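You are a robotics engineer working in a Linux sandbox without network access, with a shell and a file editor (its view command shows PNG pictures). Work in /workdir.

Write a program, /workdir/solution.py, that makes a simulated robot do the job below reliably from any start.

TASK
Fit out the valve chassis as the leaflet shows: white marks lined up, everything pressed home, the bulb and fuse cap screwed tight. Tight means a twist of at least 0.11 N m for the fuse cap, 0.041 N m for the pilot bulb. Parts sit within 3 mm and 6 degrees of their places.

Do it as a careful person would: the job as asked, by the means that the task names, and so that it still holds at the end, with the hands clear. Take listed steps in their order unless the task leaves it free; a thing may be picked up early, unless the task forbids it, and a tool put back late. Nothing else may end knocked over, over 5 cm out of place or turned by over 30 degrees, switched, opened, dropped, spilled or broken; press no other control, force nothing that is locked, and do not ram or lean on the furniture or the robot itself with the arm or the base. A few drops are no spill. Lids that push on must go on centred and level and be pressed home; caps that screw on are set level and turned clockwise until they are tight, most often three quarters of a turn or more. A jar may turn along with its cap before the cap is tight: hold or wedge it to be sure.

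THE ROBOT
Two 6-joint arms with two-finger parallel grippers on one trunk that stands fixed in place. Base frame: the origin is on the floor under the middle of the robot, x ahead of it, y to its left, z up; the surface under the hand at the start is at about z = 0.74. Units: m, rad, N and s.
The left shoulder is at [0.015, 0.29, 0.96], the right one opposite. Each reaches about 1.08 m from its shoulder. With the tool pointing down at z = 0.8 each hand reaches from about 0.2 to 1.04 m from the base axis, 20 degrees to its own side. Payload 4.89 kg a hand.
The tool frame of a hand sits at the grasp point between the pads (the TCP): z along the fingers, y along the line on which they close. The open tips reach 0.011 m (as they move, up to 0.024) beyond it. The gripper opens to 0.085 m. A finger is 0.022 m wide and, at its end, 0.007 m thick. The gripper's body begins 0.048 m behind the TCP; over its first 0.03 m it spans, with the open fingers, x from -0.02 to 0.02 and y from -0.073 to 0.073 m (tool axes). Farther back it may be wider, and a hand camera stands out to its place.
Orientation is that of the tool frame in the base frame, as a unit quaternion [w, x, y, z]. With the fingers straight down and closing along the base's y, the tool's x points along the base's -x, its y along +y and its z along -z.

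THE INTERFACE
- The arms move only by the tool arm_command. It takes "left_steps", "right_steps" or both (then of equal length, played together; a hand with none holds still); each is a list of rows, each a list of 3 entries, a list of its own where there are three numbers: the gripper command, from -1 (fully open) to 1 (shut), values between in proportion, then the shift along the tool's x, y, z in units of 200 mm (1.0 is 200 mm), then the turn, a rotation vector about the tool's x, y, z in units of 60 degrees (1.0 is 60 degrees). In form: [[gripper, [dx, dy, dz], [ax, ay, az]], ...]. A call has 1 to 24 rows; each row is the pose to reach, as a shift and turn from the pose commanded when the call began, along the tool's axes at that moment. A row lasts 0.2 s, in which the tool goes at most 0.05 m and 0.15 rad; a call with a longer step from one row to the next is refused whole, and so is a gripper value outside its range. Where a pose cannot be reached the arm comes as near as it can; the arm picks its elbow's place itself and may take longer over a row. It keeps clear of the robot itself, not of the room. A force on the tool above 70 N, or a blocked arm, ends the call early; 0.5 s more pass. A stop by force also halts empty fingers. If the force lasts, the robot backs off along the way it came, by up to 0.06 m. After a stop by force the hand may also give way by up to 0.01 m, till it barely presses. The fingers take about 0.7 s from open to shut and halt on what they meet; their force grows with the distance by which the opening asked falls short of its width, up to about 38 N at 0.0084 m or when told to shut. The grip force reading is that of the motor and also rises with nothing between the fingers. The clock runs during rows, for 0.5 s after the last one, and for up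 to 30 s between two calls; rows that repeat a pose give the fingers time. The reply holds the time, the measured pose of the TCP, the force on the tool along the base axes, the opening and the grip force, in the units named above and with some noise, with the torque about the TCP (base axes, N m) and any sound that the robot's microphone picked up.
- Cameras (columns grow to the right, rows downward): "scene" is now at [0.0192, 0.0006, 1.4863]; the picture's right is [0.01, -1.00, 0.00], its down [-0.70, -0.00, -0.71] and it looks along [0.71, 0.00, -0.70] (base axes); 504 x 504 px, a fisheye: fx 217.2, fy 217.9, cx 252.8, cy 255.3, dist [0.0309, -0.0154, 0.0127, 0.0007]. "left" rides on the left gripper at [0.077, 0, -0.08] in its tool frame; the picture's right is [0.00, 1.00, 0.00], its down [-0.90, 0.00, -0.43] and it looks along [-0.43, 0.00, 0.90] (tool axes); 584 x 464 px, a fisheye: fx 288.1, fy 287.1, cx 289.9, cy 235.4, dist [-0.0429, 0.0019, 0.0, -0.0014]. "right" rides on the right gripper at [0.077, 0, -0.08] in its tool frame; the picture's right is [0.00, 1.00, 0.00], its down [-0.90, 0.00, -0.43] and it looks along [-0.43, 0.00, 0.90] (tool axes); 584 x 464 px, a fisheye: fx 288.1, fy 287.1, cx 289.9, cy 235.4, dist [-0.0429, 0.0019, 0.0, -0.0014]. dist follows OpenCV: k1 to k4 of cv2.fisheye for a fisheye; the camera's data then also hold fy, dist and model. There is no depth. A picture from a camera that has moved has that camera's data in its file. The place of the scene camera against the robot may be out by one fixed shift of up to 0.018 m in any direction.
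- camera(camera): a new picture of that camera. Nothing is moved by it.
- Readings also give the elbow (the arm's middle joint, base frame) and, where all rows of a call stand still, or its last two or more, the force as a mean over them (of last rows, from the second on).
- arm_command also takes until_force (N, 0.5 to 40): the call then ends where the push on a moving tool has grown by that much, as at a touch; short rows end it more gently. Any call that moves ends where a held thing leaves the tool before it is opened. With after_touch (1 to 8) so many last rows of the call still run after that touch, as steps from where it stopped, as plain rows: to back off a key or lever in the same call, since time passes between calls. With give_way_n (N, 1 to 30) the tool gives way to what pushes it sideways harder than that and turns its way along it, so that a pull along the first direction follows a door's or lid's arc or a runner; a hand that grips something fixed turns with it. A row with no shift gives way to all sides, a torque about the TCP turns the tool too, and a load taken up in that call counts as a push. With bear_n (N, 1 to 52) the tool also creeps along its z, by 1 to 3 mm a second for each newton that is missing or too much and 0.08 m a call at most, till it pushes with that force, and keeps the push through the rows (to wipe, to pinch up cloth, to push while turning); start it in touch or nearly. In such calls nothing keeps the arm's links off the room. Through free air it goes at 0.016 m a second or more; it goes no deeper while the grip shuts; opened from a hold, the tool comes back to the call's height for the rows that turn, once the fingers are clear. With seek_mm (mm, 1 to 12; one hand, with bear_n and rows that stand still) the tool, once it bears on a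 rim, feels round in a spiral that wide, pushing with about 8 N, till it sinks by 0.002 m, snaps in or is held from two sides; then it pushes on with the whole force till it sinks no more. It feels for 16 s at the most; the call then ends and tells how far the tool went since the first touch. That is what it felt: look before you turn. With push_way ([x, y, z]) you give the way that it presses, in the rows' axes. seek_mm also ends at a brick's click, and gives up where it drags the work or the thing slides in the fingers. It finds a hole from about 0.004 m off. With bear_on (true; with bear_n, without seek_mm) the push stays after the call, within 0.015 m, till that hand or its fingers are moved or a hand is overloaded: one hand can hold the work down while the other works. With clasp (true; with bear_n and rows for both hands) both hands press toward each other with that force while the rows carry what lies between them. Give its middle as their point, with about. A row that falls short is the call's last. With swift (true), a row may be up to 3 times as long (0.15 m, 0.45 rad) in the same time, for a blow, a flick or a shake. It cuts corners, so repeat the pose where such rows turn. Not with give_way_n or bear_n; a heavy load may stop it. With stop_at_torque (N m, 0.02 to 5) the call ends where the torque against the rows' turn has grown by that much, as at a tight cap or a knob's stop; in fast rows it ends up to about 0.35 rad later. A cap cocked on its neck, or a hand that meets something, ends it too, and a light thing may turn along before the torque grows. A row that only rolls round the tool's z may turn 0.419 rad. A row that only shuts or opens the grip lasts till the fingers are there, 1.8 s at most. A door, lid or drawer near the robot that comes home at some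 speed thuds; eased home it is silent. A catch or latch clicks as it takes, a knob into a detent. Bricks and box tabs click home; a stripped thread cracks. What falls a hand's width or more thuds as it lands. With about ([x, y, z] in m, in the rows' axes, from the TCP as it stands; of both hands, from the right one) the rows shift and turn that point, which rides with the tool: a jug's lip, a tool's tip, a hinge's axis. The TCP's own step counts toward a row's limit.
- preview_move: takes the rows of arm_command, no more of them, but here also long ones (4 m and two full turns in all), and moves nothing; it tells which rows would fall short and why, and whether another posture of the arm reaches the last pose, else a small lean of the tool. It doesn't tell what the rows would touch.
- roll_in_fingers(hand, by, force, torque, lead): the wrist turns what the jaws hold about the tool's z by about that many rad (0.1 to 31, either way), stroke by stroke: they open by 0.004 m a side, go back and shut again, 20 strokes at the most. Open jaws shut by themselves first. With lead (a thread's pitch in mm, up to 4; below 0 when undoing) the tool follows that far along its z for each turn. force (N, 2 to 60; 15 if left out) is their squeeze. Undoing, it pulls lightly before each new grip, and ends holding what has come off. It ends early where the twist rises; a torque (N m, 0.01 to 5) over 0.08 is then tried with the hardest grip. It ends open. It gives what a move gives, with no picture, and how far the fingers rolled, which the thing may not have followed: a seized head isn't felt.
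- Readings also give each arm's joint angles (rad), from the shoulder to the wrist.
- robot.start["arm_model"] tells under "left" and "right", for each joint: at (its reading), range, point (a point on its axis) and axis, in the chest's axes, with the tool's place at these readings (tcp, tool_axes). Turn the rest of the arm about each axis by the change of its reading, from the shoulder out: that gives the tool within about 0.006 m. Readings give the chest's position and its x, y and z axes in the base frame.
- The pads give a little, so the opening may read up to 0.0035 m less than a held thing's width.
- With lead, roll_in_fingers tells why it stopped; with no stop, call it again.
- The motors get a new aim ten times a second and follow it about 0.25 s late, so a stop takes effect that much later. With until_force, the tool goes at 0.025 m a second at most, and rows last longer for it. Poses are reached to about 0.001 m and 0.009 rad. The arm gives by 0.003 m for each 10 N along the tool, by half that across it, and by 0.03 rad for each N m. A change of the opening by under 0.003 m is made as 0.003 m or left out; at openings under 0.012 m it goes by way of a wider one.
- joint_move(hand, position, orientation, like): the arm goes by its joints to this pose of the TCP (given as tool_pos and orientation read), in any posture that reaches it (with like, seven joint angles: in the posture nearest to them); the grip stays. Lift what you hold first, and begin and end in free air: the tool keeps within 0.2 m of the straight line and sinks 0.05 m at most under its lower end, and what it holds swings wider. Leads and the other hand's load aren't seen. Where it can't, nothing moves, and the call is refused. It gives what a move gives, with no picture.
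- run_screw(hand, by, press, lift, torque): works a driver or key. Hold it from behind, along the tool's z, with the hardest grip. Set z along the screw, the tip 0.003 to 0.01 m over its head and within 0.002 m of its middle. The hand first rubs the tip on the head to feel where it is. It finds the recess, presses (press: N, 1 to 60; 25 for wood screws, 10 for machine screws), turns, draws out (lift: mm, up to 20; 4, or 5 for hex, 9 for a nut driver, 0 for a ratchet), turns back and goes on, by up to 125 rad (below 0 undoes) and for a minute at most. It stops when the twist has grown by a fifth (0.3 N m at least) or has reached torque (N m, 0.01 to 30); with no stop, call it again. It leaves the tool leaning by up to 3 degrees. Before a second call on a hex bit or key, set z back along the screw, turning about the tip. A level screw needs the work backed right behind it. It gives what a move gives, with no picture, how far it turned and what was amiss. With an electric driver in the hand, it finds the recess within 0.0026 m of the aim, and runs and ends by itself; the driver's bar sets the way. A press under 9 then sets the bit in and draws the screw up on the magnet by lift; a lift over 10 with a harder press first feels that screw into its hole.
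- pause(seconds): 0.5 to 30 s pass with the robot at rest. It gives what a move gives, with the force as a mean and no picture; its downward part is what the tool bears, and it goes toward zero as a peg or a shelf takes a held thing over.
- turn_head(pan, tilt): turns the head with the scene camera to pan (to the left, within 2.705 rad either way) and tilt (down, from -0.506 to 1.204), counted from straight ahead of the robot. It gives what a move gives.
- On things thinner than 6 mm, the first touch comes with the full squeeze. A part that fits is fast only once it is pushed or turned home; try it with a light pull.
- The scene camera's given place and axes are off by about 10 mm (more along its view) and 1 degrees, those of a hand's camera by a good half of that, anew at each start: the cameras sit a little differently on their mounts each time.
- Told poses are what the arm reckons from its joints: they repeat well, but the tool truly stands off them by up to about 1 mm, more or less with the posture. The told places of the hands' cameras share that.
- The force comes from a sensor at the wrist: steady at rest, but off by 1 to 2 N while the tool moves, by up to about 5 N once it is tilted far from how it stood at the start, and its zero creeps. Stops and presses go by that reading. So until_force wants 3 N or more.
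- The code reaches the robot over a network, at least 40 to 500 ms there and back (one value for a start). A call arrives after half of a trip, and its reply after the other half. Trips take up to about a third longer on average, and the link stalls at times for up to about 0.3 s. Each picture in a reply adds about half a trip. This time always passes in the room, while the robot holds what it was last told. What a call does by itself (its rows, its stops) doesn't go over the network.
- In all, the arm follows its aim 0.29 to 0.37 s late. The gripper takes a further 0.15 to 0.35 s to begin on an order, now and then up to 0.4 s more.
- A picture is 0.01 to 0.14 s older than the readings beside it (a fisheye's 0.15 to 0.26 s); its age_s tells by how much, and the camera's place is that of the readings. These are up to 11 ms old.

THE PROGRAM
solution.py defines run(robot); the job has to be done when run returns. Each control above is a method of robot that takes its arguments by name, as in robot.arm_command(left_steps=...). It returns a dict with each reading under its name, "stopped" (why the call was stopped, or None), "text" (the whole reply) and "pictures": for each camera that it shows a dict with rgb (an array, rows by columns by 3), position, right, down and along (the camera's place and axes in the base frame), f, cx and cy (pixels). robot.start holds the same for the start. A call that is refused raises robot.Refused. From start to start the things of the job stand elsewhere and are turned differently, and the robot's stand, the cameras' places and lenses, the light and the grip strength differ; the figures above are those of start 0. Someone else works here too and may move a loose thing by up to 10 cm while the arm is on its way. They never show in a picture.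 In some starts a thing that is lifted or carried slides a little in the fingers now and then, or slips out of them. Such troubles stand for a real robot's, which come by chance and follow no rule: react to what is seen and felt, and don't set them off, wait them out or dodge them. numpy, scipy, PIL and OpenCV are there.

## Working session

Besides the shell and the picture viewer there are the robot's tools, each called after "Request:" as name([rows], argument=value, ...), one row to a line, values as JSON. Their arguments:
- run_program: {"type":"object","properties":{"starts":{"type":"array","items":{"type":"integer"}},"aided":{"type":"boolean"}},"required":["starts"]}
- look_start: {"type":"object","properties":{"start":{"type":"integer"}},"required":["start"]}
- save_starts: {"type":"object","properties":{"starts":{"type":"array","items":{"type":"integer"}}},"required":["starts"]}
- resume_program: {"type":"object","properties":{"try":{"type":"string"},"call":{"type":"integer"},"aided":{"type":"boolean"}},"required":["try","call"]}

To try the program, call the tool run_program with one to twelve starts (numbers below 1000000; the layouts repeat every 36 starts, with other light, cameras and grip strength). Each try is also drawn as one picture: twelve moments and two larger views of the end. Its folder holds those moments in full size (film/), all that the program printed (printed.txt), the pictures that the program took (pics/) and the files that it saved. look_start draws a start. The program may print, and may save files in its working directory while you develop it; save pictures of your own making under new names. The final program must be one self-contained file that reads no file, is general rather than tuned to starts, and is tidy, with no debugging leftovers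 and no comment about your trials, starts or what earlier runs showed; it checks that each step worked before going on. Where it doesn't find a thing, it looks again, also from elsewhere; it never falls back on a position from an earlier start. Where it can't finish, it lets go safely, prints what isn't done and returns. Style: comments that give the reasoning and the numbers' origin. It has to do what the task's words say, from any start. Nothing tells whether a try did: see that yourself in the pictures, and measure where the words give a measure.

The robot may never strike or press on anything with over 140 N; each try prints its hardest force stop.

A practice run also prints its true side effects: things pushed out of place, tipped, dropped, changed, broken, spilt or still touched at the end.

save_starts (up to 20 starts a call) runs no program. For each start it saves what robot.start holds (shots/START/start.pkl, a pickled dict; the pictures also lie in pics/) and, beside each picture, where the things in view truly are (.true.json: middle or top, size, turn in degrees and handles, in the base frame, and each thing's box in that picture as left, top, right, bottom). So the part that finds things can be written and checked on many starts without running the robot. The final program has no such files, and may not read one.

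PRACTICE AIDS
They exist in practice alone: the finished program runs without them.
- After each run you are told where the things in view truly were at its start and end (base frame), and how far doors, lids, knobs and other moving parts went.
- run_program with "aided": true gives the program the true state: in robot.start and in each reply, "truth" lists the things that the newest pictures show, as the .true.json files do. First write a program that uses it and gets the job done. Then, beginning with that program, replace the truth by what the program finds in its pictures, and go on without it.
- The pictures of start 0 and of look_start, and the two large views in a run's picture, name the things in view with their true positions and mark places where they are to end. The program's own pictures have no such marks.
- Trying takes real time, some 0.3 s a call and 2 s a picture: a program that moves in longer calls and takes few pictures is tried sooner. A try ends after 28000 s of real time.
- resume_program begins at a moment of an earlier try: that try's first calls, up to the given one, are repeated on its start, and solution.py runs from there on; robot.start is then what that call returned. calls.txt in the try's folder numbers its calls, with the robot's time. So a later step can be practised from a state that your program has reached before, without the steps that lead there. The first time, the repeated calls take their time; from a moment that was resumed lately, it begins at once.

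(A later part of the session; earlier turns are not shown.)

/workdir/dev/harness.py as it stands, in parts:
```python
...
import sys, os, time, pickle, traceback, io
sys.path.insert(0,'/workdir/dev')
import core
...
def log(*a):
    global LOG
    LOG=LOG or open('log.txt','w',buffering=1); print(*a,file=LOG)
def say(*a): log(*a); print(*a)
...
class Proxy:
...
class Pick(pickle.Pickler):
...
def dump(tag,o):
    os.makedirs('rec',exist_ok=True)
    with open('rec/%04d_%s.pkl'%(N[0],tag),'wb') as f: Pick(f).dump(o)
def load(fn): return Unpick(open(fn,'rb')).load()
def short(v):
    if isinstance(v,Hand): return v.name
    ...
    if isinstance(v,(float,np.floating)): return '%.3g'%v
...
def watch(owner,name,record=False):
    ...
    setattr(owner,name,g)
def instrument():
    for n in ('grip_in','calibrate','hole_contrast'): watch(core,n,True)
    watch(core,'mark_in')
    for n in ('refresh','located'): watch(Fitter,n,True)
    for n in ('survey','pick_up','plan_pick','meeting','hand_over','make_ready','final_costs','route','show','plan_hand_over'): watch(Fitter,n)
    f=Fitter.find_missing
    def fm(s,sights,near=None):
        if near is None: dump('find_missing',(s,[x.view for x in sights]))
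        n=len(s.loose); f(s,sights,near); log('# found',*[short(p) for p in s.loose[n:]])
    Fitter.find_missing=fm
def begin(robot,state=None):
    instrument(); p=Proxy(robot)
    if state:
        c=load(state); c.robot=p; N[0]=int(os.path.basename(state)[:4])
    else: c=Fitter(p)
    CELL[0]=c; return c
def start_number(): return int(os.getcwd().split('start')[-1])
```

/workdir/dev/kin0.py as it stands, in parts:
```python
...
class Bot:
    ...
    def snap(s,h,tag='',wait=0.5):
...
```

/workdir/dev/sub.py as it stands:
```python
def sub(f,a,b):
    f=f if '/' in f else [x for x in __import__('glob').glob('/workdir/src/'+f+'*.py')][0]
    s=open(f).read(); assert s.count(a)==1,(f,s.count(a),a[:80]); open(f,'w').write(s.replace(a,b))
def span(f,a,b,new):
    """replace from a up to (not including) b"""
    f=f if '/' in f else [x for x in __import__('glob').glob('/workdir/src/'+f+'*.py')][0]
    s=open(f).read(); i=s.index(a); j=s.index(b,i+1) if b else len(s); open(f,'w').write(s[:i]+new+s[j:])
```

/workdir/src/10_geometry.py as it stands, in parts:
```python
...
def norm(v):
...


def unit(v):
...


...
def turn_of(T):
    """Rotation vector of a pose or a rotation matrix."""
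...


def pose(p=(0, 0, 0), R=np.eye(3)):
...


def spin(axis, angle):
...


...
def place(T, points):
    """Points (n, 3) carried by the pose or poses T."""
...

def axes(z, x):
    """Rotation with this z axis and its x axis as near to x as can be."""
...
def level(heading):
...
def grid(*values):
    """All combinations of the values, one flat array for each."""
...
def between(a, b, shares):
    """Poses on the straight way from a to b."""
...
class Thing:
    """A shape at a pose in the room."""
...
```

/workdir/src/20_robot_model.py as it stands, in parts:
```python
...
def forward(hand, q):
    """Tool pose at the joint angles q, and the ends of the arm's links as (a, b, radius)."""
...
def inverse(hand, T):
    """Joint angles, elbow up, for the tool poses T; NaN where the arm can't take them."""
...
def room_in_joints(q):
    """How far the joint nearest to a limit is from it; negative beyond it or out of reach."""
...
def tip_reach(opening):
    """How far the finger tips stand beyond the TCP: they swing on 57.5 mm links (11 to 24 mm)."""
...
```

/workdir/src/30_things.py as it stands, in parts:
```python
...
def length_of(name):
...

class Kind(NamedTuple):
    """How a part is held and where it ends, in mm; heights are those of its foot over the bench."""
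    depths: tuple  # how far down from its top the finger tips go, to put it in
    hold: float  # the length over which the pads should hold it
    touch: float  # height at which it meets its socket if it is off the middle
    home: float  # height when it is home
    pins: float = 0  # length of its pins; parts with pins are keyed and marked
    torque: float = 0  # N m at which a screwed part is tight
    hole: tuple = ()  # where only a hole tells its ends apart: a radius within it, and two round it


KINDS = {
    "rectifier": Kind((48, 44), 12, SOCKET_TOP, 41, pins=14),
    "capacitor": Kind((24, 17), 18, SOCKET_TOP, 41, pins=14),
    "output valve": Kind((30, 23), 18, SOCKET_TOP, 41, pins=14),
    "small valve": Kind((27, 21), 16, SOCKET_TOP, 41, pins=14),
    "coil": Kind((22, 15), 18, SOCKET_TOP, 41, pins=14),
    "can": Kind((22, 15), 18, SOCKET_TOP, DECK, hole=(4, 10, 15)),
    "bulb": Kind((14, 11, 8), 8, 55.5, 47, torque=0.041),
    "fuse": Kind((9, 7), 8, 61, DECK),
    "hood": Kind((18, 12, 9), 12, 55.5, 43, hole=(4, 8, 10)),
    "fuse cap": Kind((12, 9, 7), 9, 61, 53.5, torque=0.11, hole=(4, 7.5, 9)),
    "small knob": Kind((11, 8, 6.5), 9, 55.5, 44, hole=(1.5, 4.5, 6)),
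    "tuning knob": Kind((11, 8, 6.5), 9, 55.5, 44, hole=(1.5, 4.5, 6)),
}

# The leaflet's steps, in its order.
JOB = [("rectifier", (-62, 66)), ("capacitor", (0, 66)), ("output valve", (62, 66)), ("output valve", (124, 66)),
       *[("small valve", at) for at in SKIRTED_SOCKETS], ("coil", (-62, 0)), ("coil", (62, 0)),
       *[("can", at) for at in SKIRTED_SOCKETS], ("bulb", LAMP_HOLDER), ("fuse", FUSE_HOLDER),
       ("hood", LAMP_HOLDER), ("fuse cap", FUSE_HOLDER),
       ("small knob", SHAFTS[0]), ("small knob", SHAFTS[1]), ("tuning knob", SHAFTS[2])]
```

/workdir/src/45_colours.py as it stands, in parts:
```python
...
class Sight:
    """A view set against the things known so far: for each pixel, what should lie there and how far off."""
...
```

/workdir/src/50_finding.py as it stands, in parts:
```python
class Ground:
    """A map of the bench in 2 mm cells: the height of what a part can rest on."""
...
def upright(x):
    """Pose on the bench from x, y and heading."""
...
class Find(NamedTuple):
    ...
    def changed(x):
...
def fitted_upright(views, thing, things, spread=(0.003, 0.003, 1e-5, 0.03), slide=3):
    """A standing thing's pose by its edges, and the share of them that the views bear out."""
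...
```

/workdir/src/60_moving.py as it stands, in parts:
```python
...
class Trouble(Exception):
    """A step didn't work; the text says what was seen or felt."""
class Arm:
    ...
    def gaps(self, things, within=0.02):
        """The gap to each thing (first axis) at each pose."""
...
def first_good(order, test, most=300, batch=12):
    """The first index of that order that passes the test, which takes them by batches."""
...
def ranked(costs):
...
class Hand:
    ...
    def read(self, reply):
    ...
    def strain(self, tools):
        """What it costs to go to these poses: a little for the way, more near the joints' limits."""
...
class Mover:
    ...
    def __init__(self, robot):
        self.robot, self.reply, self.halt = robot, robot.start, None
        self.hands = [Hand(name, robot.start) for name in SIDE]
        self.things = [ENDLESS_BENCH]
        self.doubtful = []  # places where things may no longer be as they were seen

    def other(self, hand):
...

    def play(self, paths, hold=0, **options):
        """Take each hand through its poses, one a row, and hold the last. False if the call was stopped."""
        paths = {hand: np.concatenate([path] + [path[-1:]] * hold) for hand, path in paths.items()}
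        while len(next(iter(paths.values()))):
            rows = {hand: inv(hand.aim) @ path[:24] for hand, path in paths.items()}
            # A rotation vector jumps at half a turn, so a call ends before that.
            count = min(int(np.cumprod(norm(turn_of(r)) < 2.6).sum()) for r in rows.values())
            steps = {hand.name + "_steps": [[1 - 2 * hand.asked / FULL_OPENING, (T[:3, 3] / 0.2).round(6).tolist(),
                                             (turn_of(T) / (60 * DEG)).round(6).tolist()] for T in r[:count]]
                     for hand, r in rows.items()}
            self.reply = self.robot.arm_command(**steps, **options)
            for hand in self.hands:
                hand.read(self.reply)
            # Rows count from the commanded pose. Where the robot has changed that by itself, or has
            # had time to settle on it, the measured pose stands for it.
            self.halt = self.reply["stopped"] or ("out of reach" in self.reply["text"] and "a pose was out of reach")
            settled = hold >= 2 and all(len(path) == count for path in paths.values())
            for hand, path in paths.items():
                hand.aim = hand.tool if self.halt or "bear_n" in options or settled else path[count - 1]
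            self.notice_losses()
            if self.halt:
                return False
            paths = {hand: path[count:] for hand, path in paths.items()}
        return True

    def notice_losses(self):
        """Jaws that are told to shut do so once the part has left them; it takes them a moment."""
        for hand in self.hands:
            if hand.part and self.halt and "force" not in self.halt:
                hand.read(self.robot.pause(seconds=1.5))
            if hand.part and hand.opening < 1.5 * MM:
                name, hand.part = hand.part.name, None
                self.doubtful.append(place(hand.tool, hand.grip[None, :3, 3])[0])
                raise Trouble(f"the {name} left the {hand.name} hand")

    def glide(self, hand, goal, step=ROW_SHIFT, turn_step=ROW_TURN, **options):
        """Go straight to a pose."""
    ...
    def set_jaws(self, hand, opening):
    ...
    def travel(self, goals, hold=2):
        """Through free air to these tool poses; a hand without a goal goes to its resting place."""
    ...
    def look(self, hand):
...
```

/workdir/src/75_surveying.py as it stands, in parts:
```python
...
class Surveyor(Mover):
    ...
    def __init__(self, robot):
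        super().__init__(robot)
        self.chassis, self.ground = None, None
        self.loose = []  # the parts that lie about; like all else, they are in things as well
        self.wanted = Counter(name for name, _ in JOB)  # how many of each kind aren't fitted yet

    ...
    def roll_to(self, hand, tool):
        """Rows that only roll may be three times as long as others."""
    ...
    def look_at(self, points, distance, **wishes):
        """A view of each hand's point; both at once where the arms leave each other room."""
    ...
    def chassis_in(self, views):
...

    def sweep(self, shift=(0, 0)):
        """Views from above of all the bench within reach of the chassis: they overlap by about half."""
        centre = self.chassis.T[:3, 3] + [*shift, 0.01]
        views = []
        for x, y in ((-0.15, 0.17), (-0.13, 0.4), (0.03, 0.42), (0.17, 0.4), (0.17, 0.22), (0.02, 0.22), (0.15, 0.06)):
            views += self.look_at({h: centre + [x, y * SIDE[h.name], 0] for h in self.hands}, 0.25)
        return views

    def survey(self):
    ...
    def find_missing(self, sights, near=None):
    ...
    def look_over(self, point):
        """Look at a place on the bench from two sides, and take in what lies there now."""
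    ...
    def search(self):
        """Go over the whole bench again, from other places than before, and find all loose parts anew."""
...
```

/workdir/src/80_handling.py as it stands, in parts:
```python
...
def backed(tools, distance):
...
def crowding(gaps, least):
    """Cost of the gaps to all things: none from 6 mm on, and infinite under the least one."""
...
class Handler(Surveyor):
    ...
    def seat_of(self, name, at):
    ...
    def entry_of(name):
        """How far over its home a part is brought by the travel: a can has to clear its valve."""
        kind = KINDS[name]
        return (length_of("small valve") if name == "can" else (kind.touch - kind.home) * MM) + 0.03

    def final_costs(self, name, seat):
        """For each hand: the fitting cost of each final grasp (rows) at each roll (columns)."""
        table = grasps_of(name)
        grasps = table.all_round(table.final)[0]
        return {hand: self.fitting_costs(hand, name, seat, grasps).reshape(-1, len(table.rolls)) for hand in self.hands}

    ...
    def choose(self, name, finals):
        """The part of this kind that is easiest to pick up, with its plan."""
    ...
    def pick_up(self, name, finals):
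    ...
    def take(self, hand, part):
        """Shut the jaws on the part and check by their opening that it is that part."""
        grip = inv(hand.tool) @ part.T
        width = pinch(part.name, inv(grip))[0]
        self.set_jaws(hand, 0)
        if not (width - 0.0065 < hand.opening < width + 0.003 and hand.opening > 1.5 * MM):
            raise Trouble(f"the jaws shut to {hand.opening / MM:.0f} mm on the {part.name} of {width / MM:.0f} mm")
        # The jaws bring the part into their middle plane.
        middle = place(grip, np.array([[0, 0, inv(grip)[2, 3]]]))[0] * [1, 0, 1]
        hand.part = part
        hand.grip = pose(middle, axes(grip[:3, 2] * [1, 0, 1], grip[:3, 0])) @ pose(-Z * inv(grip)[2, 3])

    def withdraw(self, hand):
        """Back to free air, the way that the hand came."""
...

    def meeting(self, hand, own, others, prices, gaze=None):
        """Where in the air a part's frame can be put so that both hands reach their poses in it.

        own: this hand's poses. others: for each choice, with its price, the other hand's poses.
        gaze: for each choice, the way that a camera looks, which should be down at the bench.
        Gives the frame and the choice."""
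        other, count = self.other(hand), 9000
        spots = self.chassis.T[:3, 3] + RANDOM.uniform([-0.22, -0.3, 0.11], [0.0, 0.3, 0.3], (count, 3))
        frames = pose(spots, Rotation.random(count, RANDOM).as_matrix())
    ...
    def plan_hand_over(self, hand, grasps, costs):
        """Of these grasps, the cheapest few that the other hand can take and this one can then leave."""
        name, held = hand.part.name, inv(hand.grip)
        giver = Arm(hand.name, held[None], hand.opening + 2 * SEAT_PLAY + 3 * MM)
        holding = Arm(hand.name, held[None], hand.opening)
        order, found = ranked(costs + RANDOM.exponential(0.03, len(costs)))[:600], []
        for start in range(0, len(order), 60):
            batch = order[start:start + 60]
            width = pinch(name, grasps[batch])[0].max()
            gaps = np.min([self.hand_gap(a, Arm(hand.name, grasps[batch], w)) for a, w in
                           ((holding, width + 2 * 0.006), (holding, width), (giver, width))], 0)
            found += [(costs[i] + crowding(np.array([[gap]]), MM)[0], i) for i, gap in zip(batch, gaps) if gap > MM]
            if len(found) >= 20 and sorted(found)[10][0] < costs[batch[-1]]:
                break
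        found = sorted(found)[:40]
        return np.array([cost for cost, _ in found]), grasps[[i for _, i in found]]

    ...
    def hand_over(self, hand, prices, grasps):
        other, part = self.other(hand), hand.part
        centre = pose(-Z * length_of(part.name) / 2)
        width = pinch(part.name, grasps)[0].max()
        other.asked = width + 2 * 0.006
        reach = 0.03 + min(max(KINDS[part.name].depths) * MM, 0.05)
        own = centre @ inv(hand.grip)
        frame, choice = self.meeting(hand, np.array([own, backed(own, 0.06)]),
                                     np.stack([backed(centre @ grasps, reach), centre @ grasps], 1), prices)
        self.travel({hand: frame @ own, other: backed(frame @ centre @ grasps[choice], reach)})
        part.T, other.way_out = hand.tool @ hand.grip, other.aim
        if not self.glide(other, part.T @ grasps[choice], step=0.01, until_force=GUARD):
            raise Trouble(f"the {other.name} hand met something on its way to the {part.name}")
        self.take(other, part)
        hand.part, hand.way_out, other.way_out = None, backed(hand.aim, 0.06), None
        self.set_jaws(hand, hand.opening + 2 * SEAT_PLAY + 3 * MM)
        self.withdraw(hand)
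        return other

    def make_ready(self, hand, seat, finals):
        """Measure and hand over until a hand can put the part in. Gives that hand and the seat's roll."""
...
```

```bash
cd /workdir; export OMP_NUM_THREADS=1 OPENBLAS_NUM_THREADS=1
cat > tmp/e.py <<'E'
import sys; sys.path.insert(0,'/workdir/dev')
from sub import *
span('30','class Kind(NamedTuple)','# The leaflet\'s steps','''class Kind(NamedTuple):
    """How a part is held and where it ends, in mm; heights are those of its foot over the bench."""
    depths: tuple  # how far down from its top the finger tips go, to put it in
    hold: float  # the length over which the pads should hold it
    rim: float  # height at which it meets its seat if it is off the middle
    inside: float  # below this height it has found its way in
    home: float
    over: float = 0  # height of the part that it goes over
    pins: float = 0  # length of its pins; parts with pins are keyed and marked
    hole: tuple = ()  # where only a hole tells its ends apart: a radius within it, and two round it
    snaps: bool = True
    torque: float = 0  # N m at which a screwed part is tight


# A plug's spigot goes 3.5 mm into the socket before its key decides; it is in once it is 5 mm down.
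PLUG = dict(rim=SOCKET_TOP, inside=SOCKET_TOP - 5, home=41, pins=14)
KNOB = Kind((11, 8, 6.5), 9, rim=56, inside=51, home=44, hole=(1.5, 4.5, 6))
KINDS = {
    "rectifier": Kind((48, 44), 12, **PLUG),
    "capacitor": Kind((24, 17), 18, **PLUG),
    "output valve": Kind((30, 23), 18, **PLUG),
    "small valve": Kind((27, 21), 16, **PLUG),
    "coil": Kind((22, 15), 18, **PLUG),
    "can": Kind((22, 15), 18, rim=SOCKET_TOP, inside=48, home=DECK, over=117, hole=(4, 10, 15)),
    "bulb": Kind((14, 11, 8), 8, rim=55.5, inside=53.3, home=47.3, snaps=False, torque=0.041),
    "fuse": Kind((9, 7), 8, rim=61, inside=46, home=DECK, snaps=False),
    "hood": Kind((18, 12, 9), 12, rim=55.5, inside=51, home=43, over=74.5, hole=(4, 8, 10)),
    "fuse cap": Kind((12, 9, 7), 9, rim=61, inside=58.8, home=53.5, over=72, hole=(4, 7.5, 9), snaps=False, torque=0.11),
    "small knob": KNOB,
    "tuning knob": KNOB,
}

''')
span('80','        """How far over its home a part is brought','    def final_costs','''        """How far over its home a part is brought by the travel."""
        kind = KINDS[name]
        return (max(kind.rim, kind.over) - kind.home + 30) * MM

''')
sub('80','''        self.set_jaws(hand, 0)
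        if not (width - 0.0065 < hand.opening < width + 0.003 and hand.opening > 1.5 * MM):
            raise Trouble(f"the jaws shut to {hand.opening / MM:.0f} mm on the {part.name} of {width / MM:.0f} mm")
''','''        before = hand.asked
        self.set_jaws(hand, 0)
        felt = hand.opening
        if not max(width - 0.0065, 1.5 * MM) < felt < width + 0.003:
            self.set_jaws(hand, before)
            raise Trouble(f"the jaws shut to {felt / MM:.0f} mm on the {part.name} of {width / MM:.0f} mm")
''')
sub('80','''    def meeting(self, hand, own''','''    def let_go(self, hand):
        """Open just enough to slip off the part, and give that part."""
        part, hand.part = hand.part, None
        part.T = hand.tool @ hand.grip
        self.set_jaws(hand, hand.opening + 2 * SEAT_PLAY + MM)
        return part

    def lay_down(self, hand):
        """Put the held part on a free patch of the bench, lying as low as the hand allows."""
        part, count = hand.part, 4000
        tools = pose(R=Rotation.random(count, RANDOM).as_matrix())
        tools = tools[tools[:, 2, 2] < -0.25]
        arm = hand.at(tools)
        spots = self.chassis.T[:3, 3] + RANDOM.uniform([-0.2, -0.45, 0], [0.2, 0.45, 0], (len(tools), 3))
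        middles = place(tools @ hand.grip, Z[None] * length_of(part.name) / 2)[:, 0]
        heights = middles[:, 2] - arm.points[..., 2].min(1) + 2 * MM
        tools[:, :3, 3] = spots + np.outer(heights, Z) - middles
        # It may roll a little: well away from other things, and from the bench's edge.
        room = np.min([thing.gap(spots + Z * 0.01, 0.1) for thing in self.things[1:]], 0)
        edge = np.max([self.things[0].gap(spots + 0.1 * d, 1.0) for d in level(ROLLS[::6])], 0)
        costs = 60 * heights + 10 * (0.1 - room) + 30 * edge + hand.strain(tools) + hand.strain(pose(Z * 0.07) @ tools)
        best = first_good(ranked(costs), lambda batch: np.min([hand.at(T).gaps(self.things[1:]).min(0) for T in (
            tools[batch], backed(tools[batch], 0.06), pose(Z * 0.07) @ tools[batch])], 0) > 0.012)
        if best is None:
            raise Trouble(f"no room to put the {part.name} down")
        self.travel({hand: pose(Z * 0.07) @ tools[best]})
        hand.way_out = hand.aim
        self.glide(hand, pose(-Z * 2 * MM) @ tools[best], step=0.005, until_force=4)
        self.let_go(hand)
        self.doubtful.append(part.middle)
        self.withdraw(hand)

    def meeting(self, hand, own''')
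sub('80','''        hand.part, hand.way_out, other.way_out = None, backed(hand.aim, 0.06), None
        self.set_jaws(hand, hand.opening + 2 * SEAT_PLAY + 3 * MM)
''','''        hand.way_out, other.way_out = backed(hand.aim, 0.06), None
        self.let_go(hand)
''')
sub('80','giver = Arm(hand.name, held[None], hand.opening + 2 * SEAT_PLAY + 3 * MM)','giver = Arm(hand.name, held[None], hand.opening + 2 * SEAT_PLAY + MM)')
sub('60','''            self.reply = self.robot.arm_command(**steps, **options)
            for hand in self.hands:
                hand.read(self.reply)
''','''            self.note(self.robot.arm_command(**steps, **options))
''')
sub('60','''    def play(self, paths''','''    def note(self, reply):
        self.reply, self.snapped = reply, self.snapped or "snap" in reply["text"]
        for hand in self.hands:
            hand.read(reply)

    def play(self, paths''')
sub('60','hand.read(self.robot.pause(seconds=1.5))','self.note(self.robot.pause(seconds=1.5))')
sub('60','''        self.robot, self.reply, self.halt = robot, robot.start, None
''','''        self.robot, self.reply = robot, robot.start
        self.halt = None  # why the last move was stopped
        self.snapped = False  # whether a snap has been heard since this was last cleared
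''')
sub('75','''    def sweep(self''','''    def check_chassis(self):
        """See whether the chassis still stands where it did; if not, find it anew, with all that is on it."""
        hand = next(hand for hand in self.hands if not hand.part)
        views = []
        for end in (-0.1, 0.1):
            views += self.look_at({hand: place(self.chassis.T, np.array([[end, -0.03, 0.05]]))[0]}, 0.3, things=[])
        T, support = fitted_upright(views, self.chassis, self.things)
        if support < 0.45:
            found = self.chassis_in(views)
            carried = [Thing(t.name, t.shape, found.T @ inv(self.chassis.T) @ t.T) for t in self.fitted]
            T, support = fitted_upright(views, found, carried)
        if support < 0.45:
            raise Trouble("the chassis can't be made out")
        move = T @ inv(self.chassis.T)
        if norm(T[:3, 3] - self.chassis.T[:3, 3]) > 2 * MM or norm(turn_of(move)) > 0.7 * DEG:
            for thing in [self.chassis] + self.fitted:
                thing.T = move @ thing.T
            self.ground = Ground(self.things)

    def sweep(self''')
sub('75','''        self.loose = []  # the parts that lie about; like all else, they are in things as well
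''','''        self.loose, self.fitted = [], []  # parts that lie about, and those on the chassis; all are in things as well
''')
E
python tmp/e.py
cat > src/90_fitting.py <<'E'


# ---------------------------------------------------------------- putting parts in

# A seat takes a part from 0.7 mm off its middle, so spots 1.1 mm apart leave no gap between them.
SPOTS = 1.1 * MM * np.vstack([np.zeros(3), level(ROLLS[::4]), np.sqrt(3) * level(ROLLS[2::4]), 2 * level(ROLLS[::4])])
GIVE = 0.3 * MM  # by which the arm gives for each newton along the tool; half that across it
HARDEST_FIT = 45  # N
PITCH = 1.5  # mm, of both threads; they take two turns


class Fitter(Handler):
    """Takes a part from a measured grasp to its home."""

    @staticmethod
    def foot(hand):
        """The height of the held part's foot over the bench in mm, going by the hand."""
        return ((hand.tool @ hand.grip)[2, 3] - BENCH_TOP) / MM

    def bring_over(self, hand, seat):
        """Hold the part 4 mm over its seat's rim. Gives the tool's pose with the part home."""
        name, kind = hand.part.name, KINDS[hand.part.name]
        tool = seat @ inv(hand.grip)
        self.travel({hand: pose(Z * self.entry_of(name)) @ tool})
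        hand.part.T, hand.way_out = hand.tool @ hand.grip, hand.aim
        # The arm's reckoning is off by up to 1 mm, by its posture. A view from this very posture shares that error.
        T, support = fitted_upright([self.look(hand)], self.chassis, self.things + [hand.part],
                                    (0.001, 0.001, 0.0005, 0.003), 2)
        if support < 0.35:
            self.check_chassis()
            raise Trouble("the chassis didn't look as expected")
        tool = T @ inv(self.chassis.T) @ tool
        over = pose(Z * (kind.rim - kind.home + 4) * MM) @ tool
        if not self.glide(hand, over, step=0.01, hold=2, until_force=GUARD):
            raise Trouble(f"the {name} met something on its way down")
        self.glide(hand, over, hold=2)
        return tool

    def enter(self, hand, tool):
        """Feel for the way in: set the part down lightly on the aim, then round it; a keyed one also turned a little."""
        kind, part = KINDS[hand.part.name], tool @ hand.grip

        def set_down(shift, twist):
            goal = pose(shift) @ part @ spin(Z, twist * DEG) @ inv(hand.grip)
            self.glide(hand, pose(Z * (kind.rim - kind.home + 3) * MM) @ goal, hold=1)
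            # The pins' springs take 10 N to let a plug sink past where a wrong key would stop it.
            self.glide(hand, pose(-Z * 4 * MM) @ goal, step=MM, until_force=10 if kind.pins else 4)
            return self.foot(hand)

        twists = [4, -4, 8, -8] * (kind.pins > 0)
        for shift in SPOTS:
            height = set_down(shift, 0)
            while twists and kind.inside < height < kind.rim - 1.8:
                height = set_down(shift, twists.pop(0))
            if height < kind.inside:
                return
        raise Trouble(f"the {hand.part.name} didn't find its way in")

    def push(self, hand, way, force):
        """Push down by steps until something snaps, or the force or the way is used up; then ease off."""
        before = hand.force
        for _ in range(int(way / (1.5 * MM))):
            felt = hand.force - before
            if self.snapped or felt[2] > force:
                break
            # The bent arm also pushes sideways as it is loaded; giving way to that keeps the part upright.
            self.glide(hand, pose(felt * [1, 1, 0] * GIVE / 3 - Z * 1.5 * MM) @ hand.aim, hold=1)
        self.glide(hand, hand.tool, hold=1)

    def leave_seat(self, hand, part):
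        """Take the open jaws off the part, upward or backward, whichever way is the clearer."""
        tips = hand.tool[2, 3] + hand.tool[2, 2] * tip_reach(hand.opening)
        rise = part.T[2, 3] + length_of(part.name) - tips + 0.02
        ways = [pose(Z * rise) @ hand.aim, backed(hand.aim, rise / -hand.aim[2, 2])]
        hand.way_out = max(ways, key=lambda T: hand.at(between(hand.aim, T, np.linspace(0.2, 1, 5)), fine=True)
                           .gaps(self.things).min())
        self.withdraw(hand)

    def put_in(self, hand, seat):
        """Put the held part into its seat, as far as the grasp takes it, and leave it there."""
        part, kind = hand.part, KINDS[hand.part.name]
        if kind.torque:
            start, stroke = self.turning_room(hand, part.name, seat)
            seat = min(seat @ spin(Z, np.arange(360) * DEG), key=lambda T: (T @ inv(hand.grip))[:3, 0] @ -start[:3, 0])
        self.snapped = False
        self.enter(hand, self.bring_over(hand, seat))
        if kind.torque:
            self.roll(hand, kind, min(stroke, 1.5))
            hand.part = None
        else:
            # The pads slip at some 25 to 35 N. The way is limited, for a part that slid far into the jaws would jam there.
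            force = 32 if kind.snaps else 4
            self.push(hand, (self.foot(hand) - kind.home) * MM + force * GIVE + 1.5 * MM, force)
            self.let_go(hand)
        part.T = seat
        self.things.append(part)
        self.fitted.append(part)
        self.wanted[part.name] -= 1
        self.leave_seat(hand, part)

    def turning_room(self, hand, name, seat):
        """Where a deep grasp of a screwed part can roll the farthest among its neighbours: the first pose, and how far."""
        table = grasps_of(name)
        q = inverse(hand.name, seat @ spin(Z, ROLLS) @ table.tools[0])
        angles, best = np.arange(-2.5, 2.51, 0.1), (None, 0.0)
        if room_in_joints(q).max() > 0:
            tools = forward(hand.name, q[room_in_joints(q).argmax()] * [1, 1, 1, 1, 1, 0])[0] @ spin(Z, angles)
            others = [t for t in self.things if t.name != name]
            free = Arm(hand.name, tools, table.width[0] + 2 * SEAT_PLAY + MM).gaps(others).min(0) > 2 * MM
            runs = ndimage.label(free)[0]
            longest = np.flatnonzero(runs == np.bincount(runs, free).argmax()) if free.any() else []
            if len(longest) > 6:
                best = tools[longest[1]], min(angles[longest[-2]] - angles[longest[1]], 2.6)
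        if best[0] is None:
            raise Trouble(f"the {hand.name} hand has no room to turn the {name}")
        return best

    def roll(self, hand, kind, angle):
        """One stroke, after which the jaws are open. True if the twist rose to nearly twice the tight one."""
        self.note(self.robot.roll_in_fingers(hand=hand.name, by=angle, force=25, torque=1.9 * kind.torque, lead=PITCH))
        hand.aim, hand.asked = hand.tool, hand.opening
        return "torque asked for" in (self.reply["stopped"] or "")

    def screw_tight(self, hand, part):
        """Stroke by stroke, each from the same pose, until the twist has stopped two of them in a row."""
        kind = KINDS[part.name]
        start, stroke = self.turning_room(hand, part.name, part.T)
        hand.asked = grasps_of(part.name).width[0] + 2 * SEAT_PLAY + MM
        self.travel({hand: pose(Z * 0.04) @ start})
        hand.way_out = hand.aim
        if not self.glide(hand, start, step=0.005, hold=2, until_force=GUARD):
            raise Trouble(f"the fingers met something on their way down to the {part.name}")
        stops = 0
        for _ in range(int(6 * np.pi / stroke) + 4):
            self.glide(hand, start, hold=2)
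            stops = stops + 1 if self.roll(hand, kind, stroke) else 0
            if stops == 2:
                return self.leave_seat(hand, part)
            self.roll_to(hand, start)
        raise Trouble(f"the {part.name} doesn't get tight")

    def press_top(self, part, force):
        """Touch a seated part's top with the shut finger tips and press. Gives how far over its home it stands, in mm."""
        top = place(part.T, Z[None] * length_of(part.name))[0]
        lean, heading = grid(np.array([0, 10, -10, 20, -20, 30, -30, 40, -40]) * DEG, ROLLS)
        # Leaning tips touch with their lower edge.
        edges = np.outer(np.sign(lean) * PAD_HALF_WIDTH, X) + Z * tip_reach(0.0)
        tools = pose(top, axes(-Z, level(heading))) @ spin(Y, -lean) @ pose(-edges)
        above = pose(Z * 0.022) @ tools
        others = [t for t in self.things if t is not part]
        costs = np.array([hand.strain(above) + (lean / (15 * DEG)) ** 2 + crowding(
            Arm(hand.name, pose(-Z * 3 * MM) @ tools, 0.0).gaps(others, 0.006), MM) for hand in self.hands])
        if not np.isfinite(costs.min()):
            raise Trouble(f"no hand can get at the top of the {part.name}")
        side, best = np.unravel_index(costs.argmin(), costs.shape)
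        hand = self.hands[side]
        self.set_jaws(hand, 0)
        self.travel({hand: above[best]})
        hand.way_out = hand.aim
        touched = not self.glide(hand, pose(-Z * 6 * MM) @ tools[best], step=1.5 * MM, until_force=4)
        if touched and force:
            self.push(hand, 0.015 + force * GIVE, force)
        excess = (place(hand.tool, edges[best][None])[0, 2] - top[2]) / MM
        self.withdraw(hand)
        return excess if touched else -np.inf
E
cat > src/95_job.py <<'E'


# ---------------------------------------------------------------- the job

ATTEMPTS = 10  # for each part


class Job(Fitter):
    def recover(self):
        """After a trouble: hands back into free air, and a fresh look where things may have changed."""
        for hand in self.hands:
            if hand.way_out is not None:
                self.withdraw(hand)
        while self.doubtful:
            self.look_over(self.doubtful.pop())

    def fetch(self, name, finals):
        """Pick up a part of this kind. If none is known or free, search the bench again."""
        try:
            self.choose(name, finals)
        except Trouble:
            self.search()
        return self.pick_up(name, finals)

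    def drive_home(self, part, hand):
        """Screw or press a part that stands in its seat, and feel whether it is home."""
        kind = KINDS[part.name]
        if kind.torque:
            self.screw_tight(hand, part)
        excess = self.press_top(part, HARDEST_FIT + 5 if kind.snaps and not self.snapped else 0)
        if abs(excess) < 2:
            return
        self.snapped = False
        if excess < 0:
            self.unfit(part)
            self.doubtful.append(part.middle)
            raise Trouble(f"the {part.name} isn't in its seat")
        raise Trouble(f"the {part.name} stands {excess:.0f} mm too high")

    def unfit(self, part):
        self.fitted.remove(part)
        self.things.remove(part)
        self.wanted[part.name] += 1

    def fit(self, name, at):
        """One step of the leaflet. Each attempt goes on from the state in which the last one left things."""
        count, hand, failures = len(self.fitted), None, 0
        for _ in range(ATTEMPTS):
            try:
                self.recover()
                if len(self.fitted) == count:
                    seat = self.seat_of(name, at)
                    finals = self.final_costs(name, seat)
                    hand = next((hand for hand in self.hands if hand.part), None)
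                    # What has failed thrice in the hand is put down and taken afresh.
                    failures = failures + 1 if hand else 0
                    if failures >= 3:
                        self.lay_down(hand)
                        continue
                    hand, roll = self.make_ready(hand or self.fetch(name, finals), seat, finals)
                    self.put_in(hand, seat @ spin(Z, roll))
                return self.drive_home(self.fitted[-1], hand)
            except Trouble as trouble:
                print(f"{name}: {trouble}")
        raise Trouble(f"the {name} isn't home after {ATTEMPTS} attempts")

    def stand_clear(self):
        """Put down what is still held, and take both hands away."""
        self.doubtful = []
        self.recover()
        for hand in self.hands:
            if hand.part:
                self.lay_down(hand)
        self.travel({})


def run(robot):
    job, steps = Job(robot), list(JOB)
    try:
        job.survey()
        while steps:
            job.fit(*steps[0])
            steps.pop(0)
    except (Trouble, robot.Refused) as trouble:
        print(f"Stopped: {trouble}. Not done: {', '.join(name for name, _ in steps)}.")
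    try:
        job.stand_clear()
    except (Trouble, robot.Refused) as trouble:
        print(f"The hands aren't clear: {trouble}.")
E
cat > tmp/t1.py <<'E'
import sys,glob; sys.path.insert(0,'/workdir/dev')
from harness import *
def one(s):
    run='runs/015_start%d'%s; c,views=load(glob.glob(run+'/rec/*find_missing*')[0]); c.__class__=Job; c.fitted=[]; c.ground=Ground(c.things); c.find_missing([Sight(v,c.things) for v in views]); o=[]
    os.makedirs('tmp/st',exist_ok=True); Pick(open('tmp/st/%04d.pkl'%s,'wb')).dump(c)
    for name,at in JOB:
        seat=c.seat_of(name,at); fin=c.final_costs(name,seat)
        try: (cost,h,g,w),p=c.choose(name,fin); o.append('%.1f'%cost)
        except Trouble as e: o.append('NO-'+name); p=[p for p in c.loose if p.name==name][0]
        if KINDS[name].torque:
            for h in c.hands:
                try: o.append('(%.1f)'%c.turning_room(h,name,seat)[1])
                except Trouble: o.append('(no)')
        c.loose.remove(p); p.T=seat
    return '%d %s'%(s,' '.join(o))
import multiprocessing as mp
with mp.Pool(2) as P: print('\n'.join(P.map(one,(0,1,2,4,5,6,7,8,9),1)))
E
time python tmp/t1.py
```

```text
0 1.4 2.1 1.3 2.4 1.6 1.6 1.7 1.1 2.2 1.1 1.3 1.6 3.9 (1.8) (1.8) 0.5 1.7 2.6 (1.7) (1.7) 0.1 0.2 0.1
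1 1.6 1.1 1.2 2.9 1.6 1.6 1.8 NO-coil NO-coil 1.1 2.1 2.5 4.0 (1.8) (1.8) 0.5 1.6 0.1 (1.7) (1.7) 0.1 0.7 0.1
2 2.4 1.2 1.2 1.2 1.6 1.6 1.7 1.2 1.5 1.2 1.1 1.2 2.3 (1.8) (1.8) 0.5 1.5 0.1 (1.7) (1.7) 0.1 0.1 0.1
4 1.7 2.8 1.1 1.2 1.6 1.6 1.6 1.2 1.2 1.1 1.1 1.2 2.2 (1.8) (1.8) 0.5 1.7 0.1 (1.7) (1.7) 0.1 0.1 0.1
5 1.5 1.1 1.1 1.2 1.7 2.4 4.0 1.1 1.2 1.2 1.1 1.3 2.4 (1.8) (1.8) 0.5 1.9 0.1 (1.7) (1.7) 0.1 0.2 0.1
6 1.4 1.1 1.6 2.8 1.6 1.7 2.1 1.1 2.6 1.1 1.1 1.4 4.8 (1.8) (1.8) 0.5 1.6 0.1 (1.6) (1.7) 0.1 3.4 0.1
7 1.6 1.1 1.1 1.3 1.6 1.6 1.7 1.1 1.1 1.1 1.1 2.2 2.7 (1.7) (1.8) 0.5 1.1 0.1 (1.7) (1.7) 0.1 0.1 0.1
8 1.4 1.1 1.1 1.2 1.6 1.6 1.6 1.2 1.4 1.1 1.1 1.2 2.3 (1.8) (1.8) 0.6 1.6 0.9 (1.7) (1.7) 0.1 0.1 0.1
9 1.4 2.0 1.5 6.1 1.6 1.6 1.6 1.2 2.1 1.1 1.4 1.5 2.4 (1.8) (1.8) 0.5 1.5 0.1 (1.7) (1.7) 0.1 0.1 0.1
real	3m41.933s
user	6m30.222s
sys	0m2.037s
```

```bash
cd /workdir; export OMP_NUM_THREADS=1 OPENBLAS_NUM_THREADS=1; cat > tmp/e.py <<'E'
import sys; sys.path.insert(0,'/workdir/dev')
from sub import *
span('dev/harness.py','def instrument():','def start_number','''def instrument():
    for n in ('grip_in','calibrate','hole_contrast'): watch(core,n,True)
    for n in ('mark_in','fitted_upright'): watch(core,n)
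    for n in ('refresh','located'): watch(Job,n,True)
    for n in ('survey','pick_up','plan_pick','hand_over','make_ready','bring_over','enter','push','put_in','roll','screw_tight','press_top','lay_down','search','look_over','check_chassis'): watch(Job,n)
    f=Job.find_missing
    def fm(s,sights,near=None):
        if near is None: dump('find_missing',(s,[x.view for x in sights]))
        n=len(s.loose); f(s,sights,near)
        if s.loose[n:]: log('# found',*[short(p) for p in s.loose[n:]])
    Job.find_missing=fm
    foot=Fitter.foot
    def ft(hand): r=foot(hand); log('# foot %.1f'%r); return r
    Fitter.foot=staticmethod(ft)
    rec=Job.recover
    def rc(s): dump('state',s); rec(s)
    Job.recover=rc
    fit=Job.fit
    def ff(s,name,at): log('## FIT',name,at,'t',s.robot.t,'N',N[0]); fit(s,name,at)
    Job.fit=ff
    core.print=say
def begin(robot,state=None):
    instrument(); p=Proxy(robot)
    if state:
        c=load(state); c.robot=p; N[0]=int(os.path.basename(state)[:4])
    else: c=Job(p)
    CELL[0]=c; return c
def dev_run(robot,state=None,first=None,last=19):
    c=begin(robot,state)
    try:
        if not state: c.survey()
        for step in JOB[len(c.fitted) if first is None else first:last]: c.fit(*step)
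    except (Trouble,robot.Refused) as e: say('STOPPED',len(c.fitted),e)
    dump('state',c); c.stand_clear()
    for e in (-0.08,0.08): dump('final',(c.look_at({c.hands[1]:place(c.chassis.T,np.array([[e,-0.05,0.08]]))[0]},0.2,side=unit(Z-1.5*c.chassis.T[:3,1]),things=[]),c.things))
    c.travel({})
''')
E
python tmp/e.py; cat > solution.py <<'E'
import sys; sys.path.insert(0,'/workdir/dev')
from harness import *
def run(robot): dev_run(robot)
E
python -c "
import sys; sys.path.insert(0,'/workdir/dev')
from harness import *
instrument()"
```

```text
(no output)
```

Request:
run_program(starts=[0,2,7,8], aided=true)

```text
start 0: the program ran to its end; ended at 2314 s after 1146 calls; force stops 0; side effects: none; picture: runs/021_start0/film.png
truly, at the start (base frame, m): valve chassis middle [0.783, -0.07, 0.787], turned -90.0 degrees; long fuse middle [0.707, -0.318, 0.76], turned -90.0 degrees; rectifier valve middle [0.944, 0.36, 0.758], turned 177.0 degrees; smoothing capacitor middle [0.656, 0.335, 0.755], turned 133.0 degrees; output valve middle [0.624, 0.24, 0.755], turned 124.0 degrees; output valve middle [0.926, -0.069, 0.755], turned 142.0 degrees; small valve middle [0.761, 0.385, 0.754], turned -72.0 degrees; small valve middle [0.623, 0.14, 0.754], turned -70.0 degrees; small valve middle [0.617, 0.042, 0.754], turned 48.0 degrees; coil module middle [0.925, 0.229, 0.756], turned 70.0 degrees; coil module middle [0.932, 0.096, 0.756], turned 123.0 degrees; screening can middle [0.644, -0.154, 0.759], turned -68.0 degrees; screening can middle [0.65, -0.355, 0.759], turned 72.0 degrees; screening can middle [0.709, -0.439, 0.775], turned -14.0 degrees; pilot bulb middle [0.756, -0.265, 0.746], turned -2.0 degrees; fuse cap middle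 [0.926, -0.123, 0.75], turned -156.0 degrees
truly, at the end (base frame, m): valve chassis middle [0.783, -0.07, 0.787], turned -90.0 degrees; long fuse middle [0.717, 0.058, 0.796], turned 90.0 degrees; rectifier valve middle [0.849, -0.008, 0.832], turned -90.0 degrees; smoothing capacitor middle [0.849, -0.07, 0.823], turned -89.0 degrees; output valve middle [0.849, -0.132, 0.828], turned -90.0 degrees; output valve middle [0.849, -0.194, 0.828], turned -91.0 degrees; coil module middle [0.783, -0.008, 0.819], turned -90.0 degrees; coil module middle [0.783, -0.132, 0.819], turned -90.0 degrees; screening can middle [0.783, -0.194, 0.821], turned -135.0 degrees; screening can middle [0.783, -0.07, 0.821], turned -30.0 degrees; screening can middle [0.783, 0.054, 0.821], turned 43.0 degrees; pilot bulb middle [0.717, -0.002, 0.801], turned -174.0 degrees; fuse cap middle [0.926, -0.123, 0.75], turned -156.0 degrees; bulb hood middle [0.717, -0.002, 0.802], turned -64.0 degrees; small knob middle [0.842, -0.387, 0.765], turned 154.0 degrees; small knob middle [0.656, -0.455, 0.749], turned -3.0 degrees
small valve: the small valve didn't find its way in
coil: the coil didn't find its way in
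can: the can met something on its way down
bulb: the fingers met something 5 mm short of the bulb
hood: no hand can get at the top of the hood
hood: no hand can get at the top of the hood
hood: no hand can get at the top of the hood
hood: no hand can get at the top of the hood
hood: no hand can get at the top of the hood
hood: no hand can get at the top of the hood
hood: no hand can get at the top of the hood
hood: no hand can get at the top of the hood
hood: no hand can get at the top of the hood
hood: no hand can get at the top of the hood
STOPPED 15 the hood isn't home after 10 attempts

start 2: the program ran to its end; ended at 2027 s after 1078 calls; force stops 0; side effects: none; picture: runs/021_start2/film.png
truly, at the start (base frame, m): valve chassis middle [0.783, -0.02, 0.787], turned -90.0 degrees; long fuse middle [0.707, -0.268, 0.76], turned -90.0 degrees; rectifier valve middle [0.958, 0.03, 0.758], turned -68.0 degrees; smoothing capacitor middle [0.627, 0.135, 0.756], turned -163.0 degrees; output valve middle [0.649, 0.426, 0.755], turned 112.0 degrees; output valve middle [0.819, 0.464, 0.755], turned 14.0 degrees; small valve middle [0.949, 0.141, 0.754], turned 31.0 degrees; small valve middle [0.61, -0.046, 0.754], turned -150.0 degrees; small valve middle [0.625, 0.047, 0.754], turned 63.0 degrees; coil module middle [0.976, 0.37, 0.756], turned 46.0 degrees; coil module middle [0.612, 0.271, 0.756], turned -83.0 degrees; screening can middle [0.641, -0.331, 0.766], turned 129.0 degrees; screening can middle [0.678, -0.478, 0.759], turned -57.0 degrees; screening can middle [0.782, -0.232, 0.774], turned 82.0 degrees; pilot bulb middle [0.655, -0.195, 0.746], turned 170.0 degrees; fuse cap middle [0.693, -0.398, 0.766], turned 143.0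 degrees
truly, at the end (base frame, m): valve chassis middle [0.783, -0.02, 0.787], turned -90.0 degrees; long fuse middle [0.717, 0.108, 0.796], turned -90.0 degrees; rectifier valve middle [0.849, 0.042, 0.833], turned -90.0 degrees; smoothing capacitor middle [0.849, -0.02, 0.823], turned -91.0 degrees; output valve middle [0.849, -0.082, 0.828], turned -90.0 degrees; output valve middle [0.849, -0.144, 0.828], turned -90.0 degrees; coil module middle [0.783, -0.082, 0.819], turned -90.0 degrees; coil module middle [0.783, 0.042, 0.819], turned -90.0 degrees; screening can middle [0.783, -0.144, 0.821], turned -8.0 degrees; screening can middle [0.783, -0.02, 0.821], turned 45.0 degrees; screening can middle [0.783, 0.104, 0.821], turned 99.0 degrees; pilot bulb middle [0.717, 0.048, 0.801], turned 173.0 degrees; fuse cap middle [0.693, -0.398, 0.766], turned 143.0 degrees; bulb hood middle [0.717, 0.048, 0.802], turned -179.0 degrees; small knob middle [0.886, -0.466, 0.749], turned -37.0 degrees; fittings holder middle [0.773, -0.33, 0.748], turned -90.0 degrees
coil: the coil didn't find its way in
hood: no hand can get at the top of the hood
hood: no hand can get at the top of the hood
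hood: no hand can get at the top of the hood
hood: no hand can get at the top of the hood
hood: no hand can get at the top of the hood
hood: no hand can get at the top of the hood
hood: no hand can get at the top of the hood
hood: no hand can get at the top of the hood
hood: no hand can get at the top of the hood
hood: no hand can get at the top of the hood
STOPPED 15 the hood isn't home after 10 attempts

start 7: the program ran to its end; ended at 2050 s after 1003 calls; force stops 0; side effects: none; picture: runs/021_start7/film.png
truly, at the start (base frame, m): valve chassis middle [0.733, -0.12, 0.787], turned -90.0 degrees; long fuse middle [0.693, -0.343, 0.76], turned -96.0 degrees; rectifier valve middle [0.889, -0.027, 0.758], turned 149.0 degrees; smoothing capacitor middle [0.94, 0.259, 0.756], turned -97.0 degrees; output valve middle [0.859, 0.157, 0.755], turned -49.0 degrees; output valve middle [0.579, 0.197, 0.755], turned -128.0 degrees; small valve middle [0.711, 0.374, 0.754], turned 130.0 degrees; small valve middle [0.647, 0.322, 0.754], turned 86.0 degrees; small valve middle [0.574, -0.083, 0.754], turned 167.0 degrees; coil module middle [0.918, 0.332, 0.756], turned 25.0 degrees; coil module middle [0.582, 0.109, 0.756], turned -139.0 degrees; screening can middle [0.752, -0.466, 0.775], turned 29.0 degrees; screening can middle [0.881, -0.396, 0.758], turned 149.0 degrees; screening can middle [0.924, -0.492, 0.759], turned 180.0 degrees; pilot bulb middle [0.56, -0.34, 0.746], turned -93.0 degrees; fuse cap middle [0.586, -0.468, 0.75], turned 96.0 degrees
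truly, at the end (base frame, m): valve chassis middle [0.733, -0.12, 0.787], turned -90.0 degrees; long fuse middle [0.667, 0.008, 0.796], turned 123.0 degrees; rectifier valve middle [0.799, -0.058, 0.832], turned -94.0 degrees; smoothing capacitor middle [0.799, -0.12, 0.823], turned -90.0 degrees; output valve middle [0.799, -0.244, 0.828], turned -91.0 degrees; output valve middle [0.799, -0.182, 0.829], turned -87.0 degrees; coil module middle [0.733, -0.182, 0.819], turned -90.0 degrees; coil module middle [0.733, -0.058, 0.819], turned -90.0 degrees; screening can middle [0.733, 0.004, 0.821], turned -164.0 degrees; screening can middle [0.733, -0.244, 0.821], turned 38.0 degrees; screening can middle [0.733, -0.12, 0.821], turned -157.0 degrees; pilot bulb middle [0.667, -0.052, 0.801], turned -40.0 degrees; fuse cap middle [0.586, -0.468, 0.75], turned 96.0 degrees; bulb hood middle [0.667, -0.052, 0.803], turned -82.0 degrees; small knob middle [0.599, -0.3, 0.749], turned 80.0 degrees; tuning knob middle [0.829, -0.58, 0.749], turned -121.0 degrees
coil: the coil left the left hand
hood: no hand can get at the top of the hood
hood: no hand can get at the top of the hood
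hood: no hand can get at the top of the hood
hood: no hand can get at the top of the hood
hood: no hand can get at the top of the hood
hood: no hand can get at the top of the hood
hood: no hand can get at the top of the hood
hood: no hand can get at the top of the hood
hood: no hand can get at the top of the hood
hood: no hand can get at the top of the hood
STOPPED 15 the hood isn't home after 10 attempts

start 8: the program ran to its end; ended at 2019 s after 1003 calls; force stops 0; side effects: wj screen on the floor; picture: runs/021_start8/film.png
truly, at the start (base frame, m): valve chassis middle [0.66, -0.067, 0.787], turned -100.0 degrees; long fuse middle [0.589, -0.32, 0.76], turned -103.0 degrees; rectifier valve middle [0.78, 0.275, 0.758], turned -87.0 degrees; smoothing capacitor middle [0.485, 0.177, 0.756], turned 9.0 degrees; output valve middle [0.774, 0.181, 0.755], turned -58.0 degrees; output valve middle [0.485, -0.038, 0.755], turned 56.0 degrees; small valve middle [0.638, 0.373, 0.754], turned -11.0 degrees; small valve middle [0.465, 0.281, 0.754], turned -99.0 degrees; small valve middle [0.746, 0.376, 0.754], turned -124.0 degrees; coil module middle [0.517, 0.369, 0.756], turned -1.0 degrees; coil module middle [0.477, 0.091, 0.756], turned 10.0 degrees; screening can middle [0.608, -0.529, 0.758], turned -139.0 degrees; screening can middle [0.567, -0.486, 0.771], turned -92.0 degrees; screening can middle [0.424, -0.456, 0.759], turned 23.0 degrees; pilot bulb middle [0.435, -0.305, 0.746], turned 51.0 degrees; fuse cap middle [0.73, -0.481, 0.75], turned -170.0 degrees
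truly, at the end (base frame, m): valve chassis middle [0.66, -0.067, 0.787], turned -100.0 degrees; long fuse middle [0.589, -0.32, 0.76], turned -103.0 degrees; rectifier valve middle [0.735, -0.017, 0.833], turned -101.0 degrees; smoothing capacitor middle [0.725, -0.078, 0.823], turned -101.0 degrees; output valve middle [0.715, -0.139, 0.829], turned -99.0 degrees; output valve middle [0.704, -0.2, 0.828], turned -99.0 degrees; small valve middle [0.639, -0.189, 0.819], turned -99.0 degrees; coil module middle [0.65, -0.128, 0.82], turned -100.0 degrees; coil module middle [0.67, -0.006, 0.819], turned -100.0 degrees; screening can middle [0.68, 0.055, 0.821], turned 6.0 degrees; screening can middle [0.692, -0.882, 0.019], turned -155.0 degrees; screening can middle [0.66, -0.067, 0.821], turned -62.0 degrees; pilot bulb middle [0.435, -0.305, 0.746], turned 51.0 degrees; bulb hood middle [0.653, -0.314, 0.766], turned 82.0 degrees; small knob middle [0.488, -0.352, 0.749], turned -74.0 degrees; small knob middle [0.502, -0.194, 0.749], turned -175.0 degrees
output valve: no clear way for the arms
output valve: the output valve didn't find its way in
coil: no clear way for the arms
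coil: the coil didn't find its way in
can: the can isn't as it was seen
can: no can lies where a hand can take it
can: no can lies where a hand can take it
can: no can lies where a hand can take it
can: no can lies where a hand can take it
can: no can lies where a hand can take it
can: no can lies where a hand can take it
can: no can lies where a hand can take it
can: no can lies where a hand can take it
can: no can lies where a hand can take it
can: no can lies where a hand can take it
STOPPED 11 the can isn't home after 10 attempts
```

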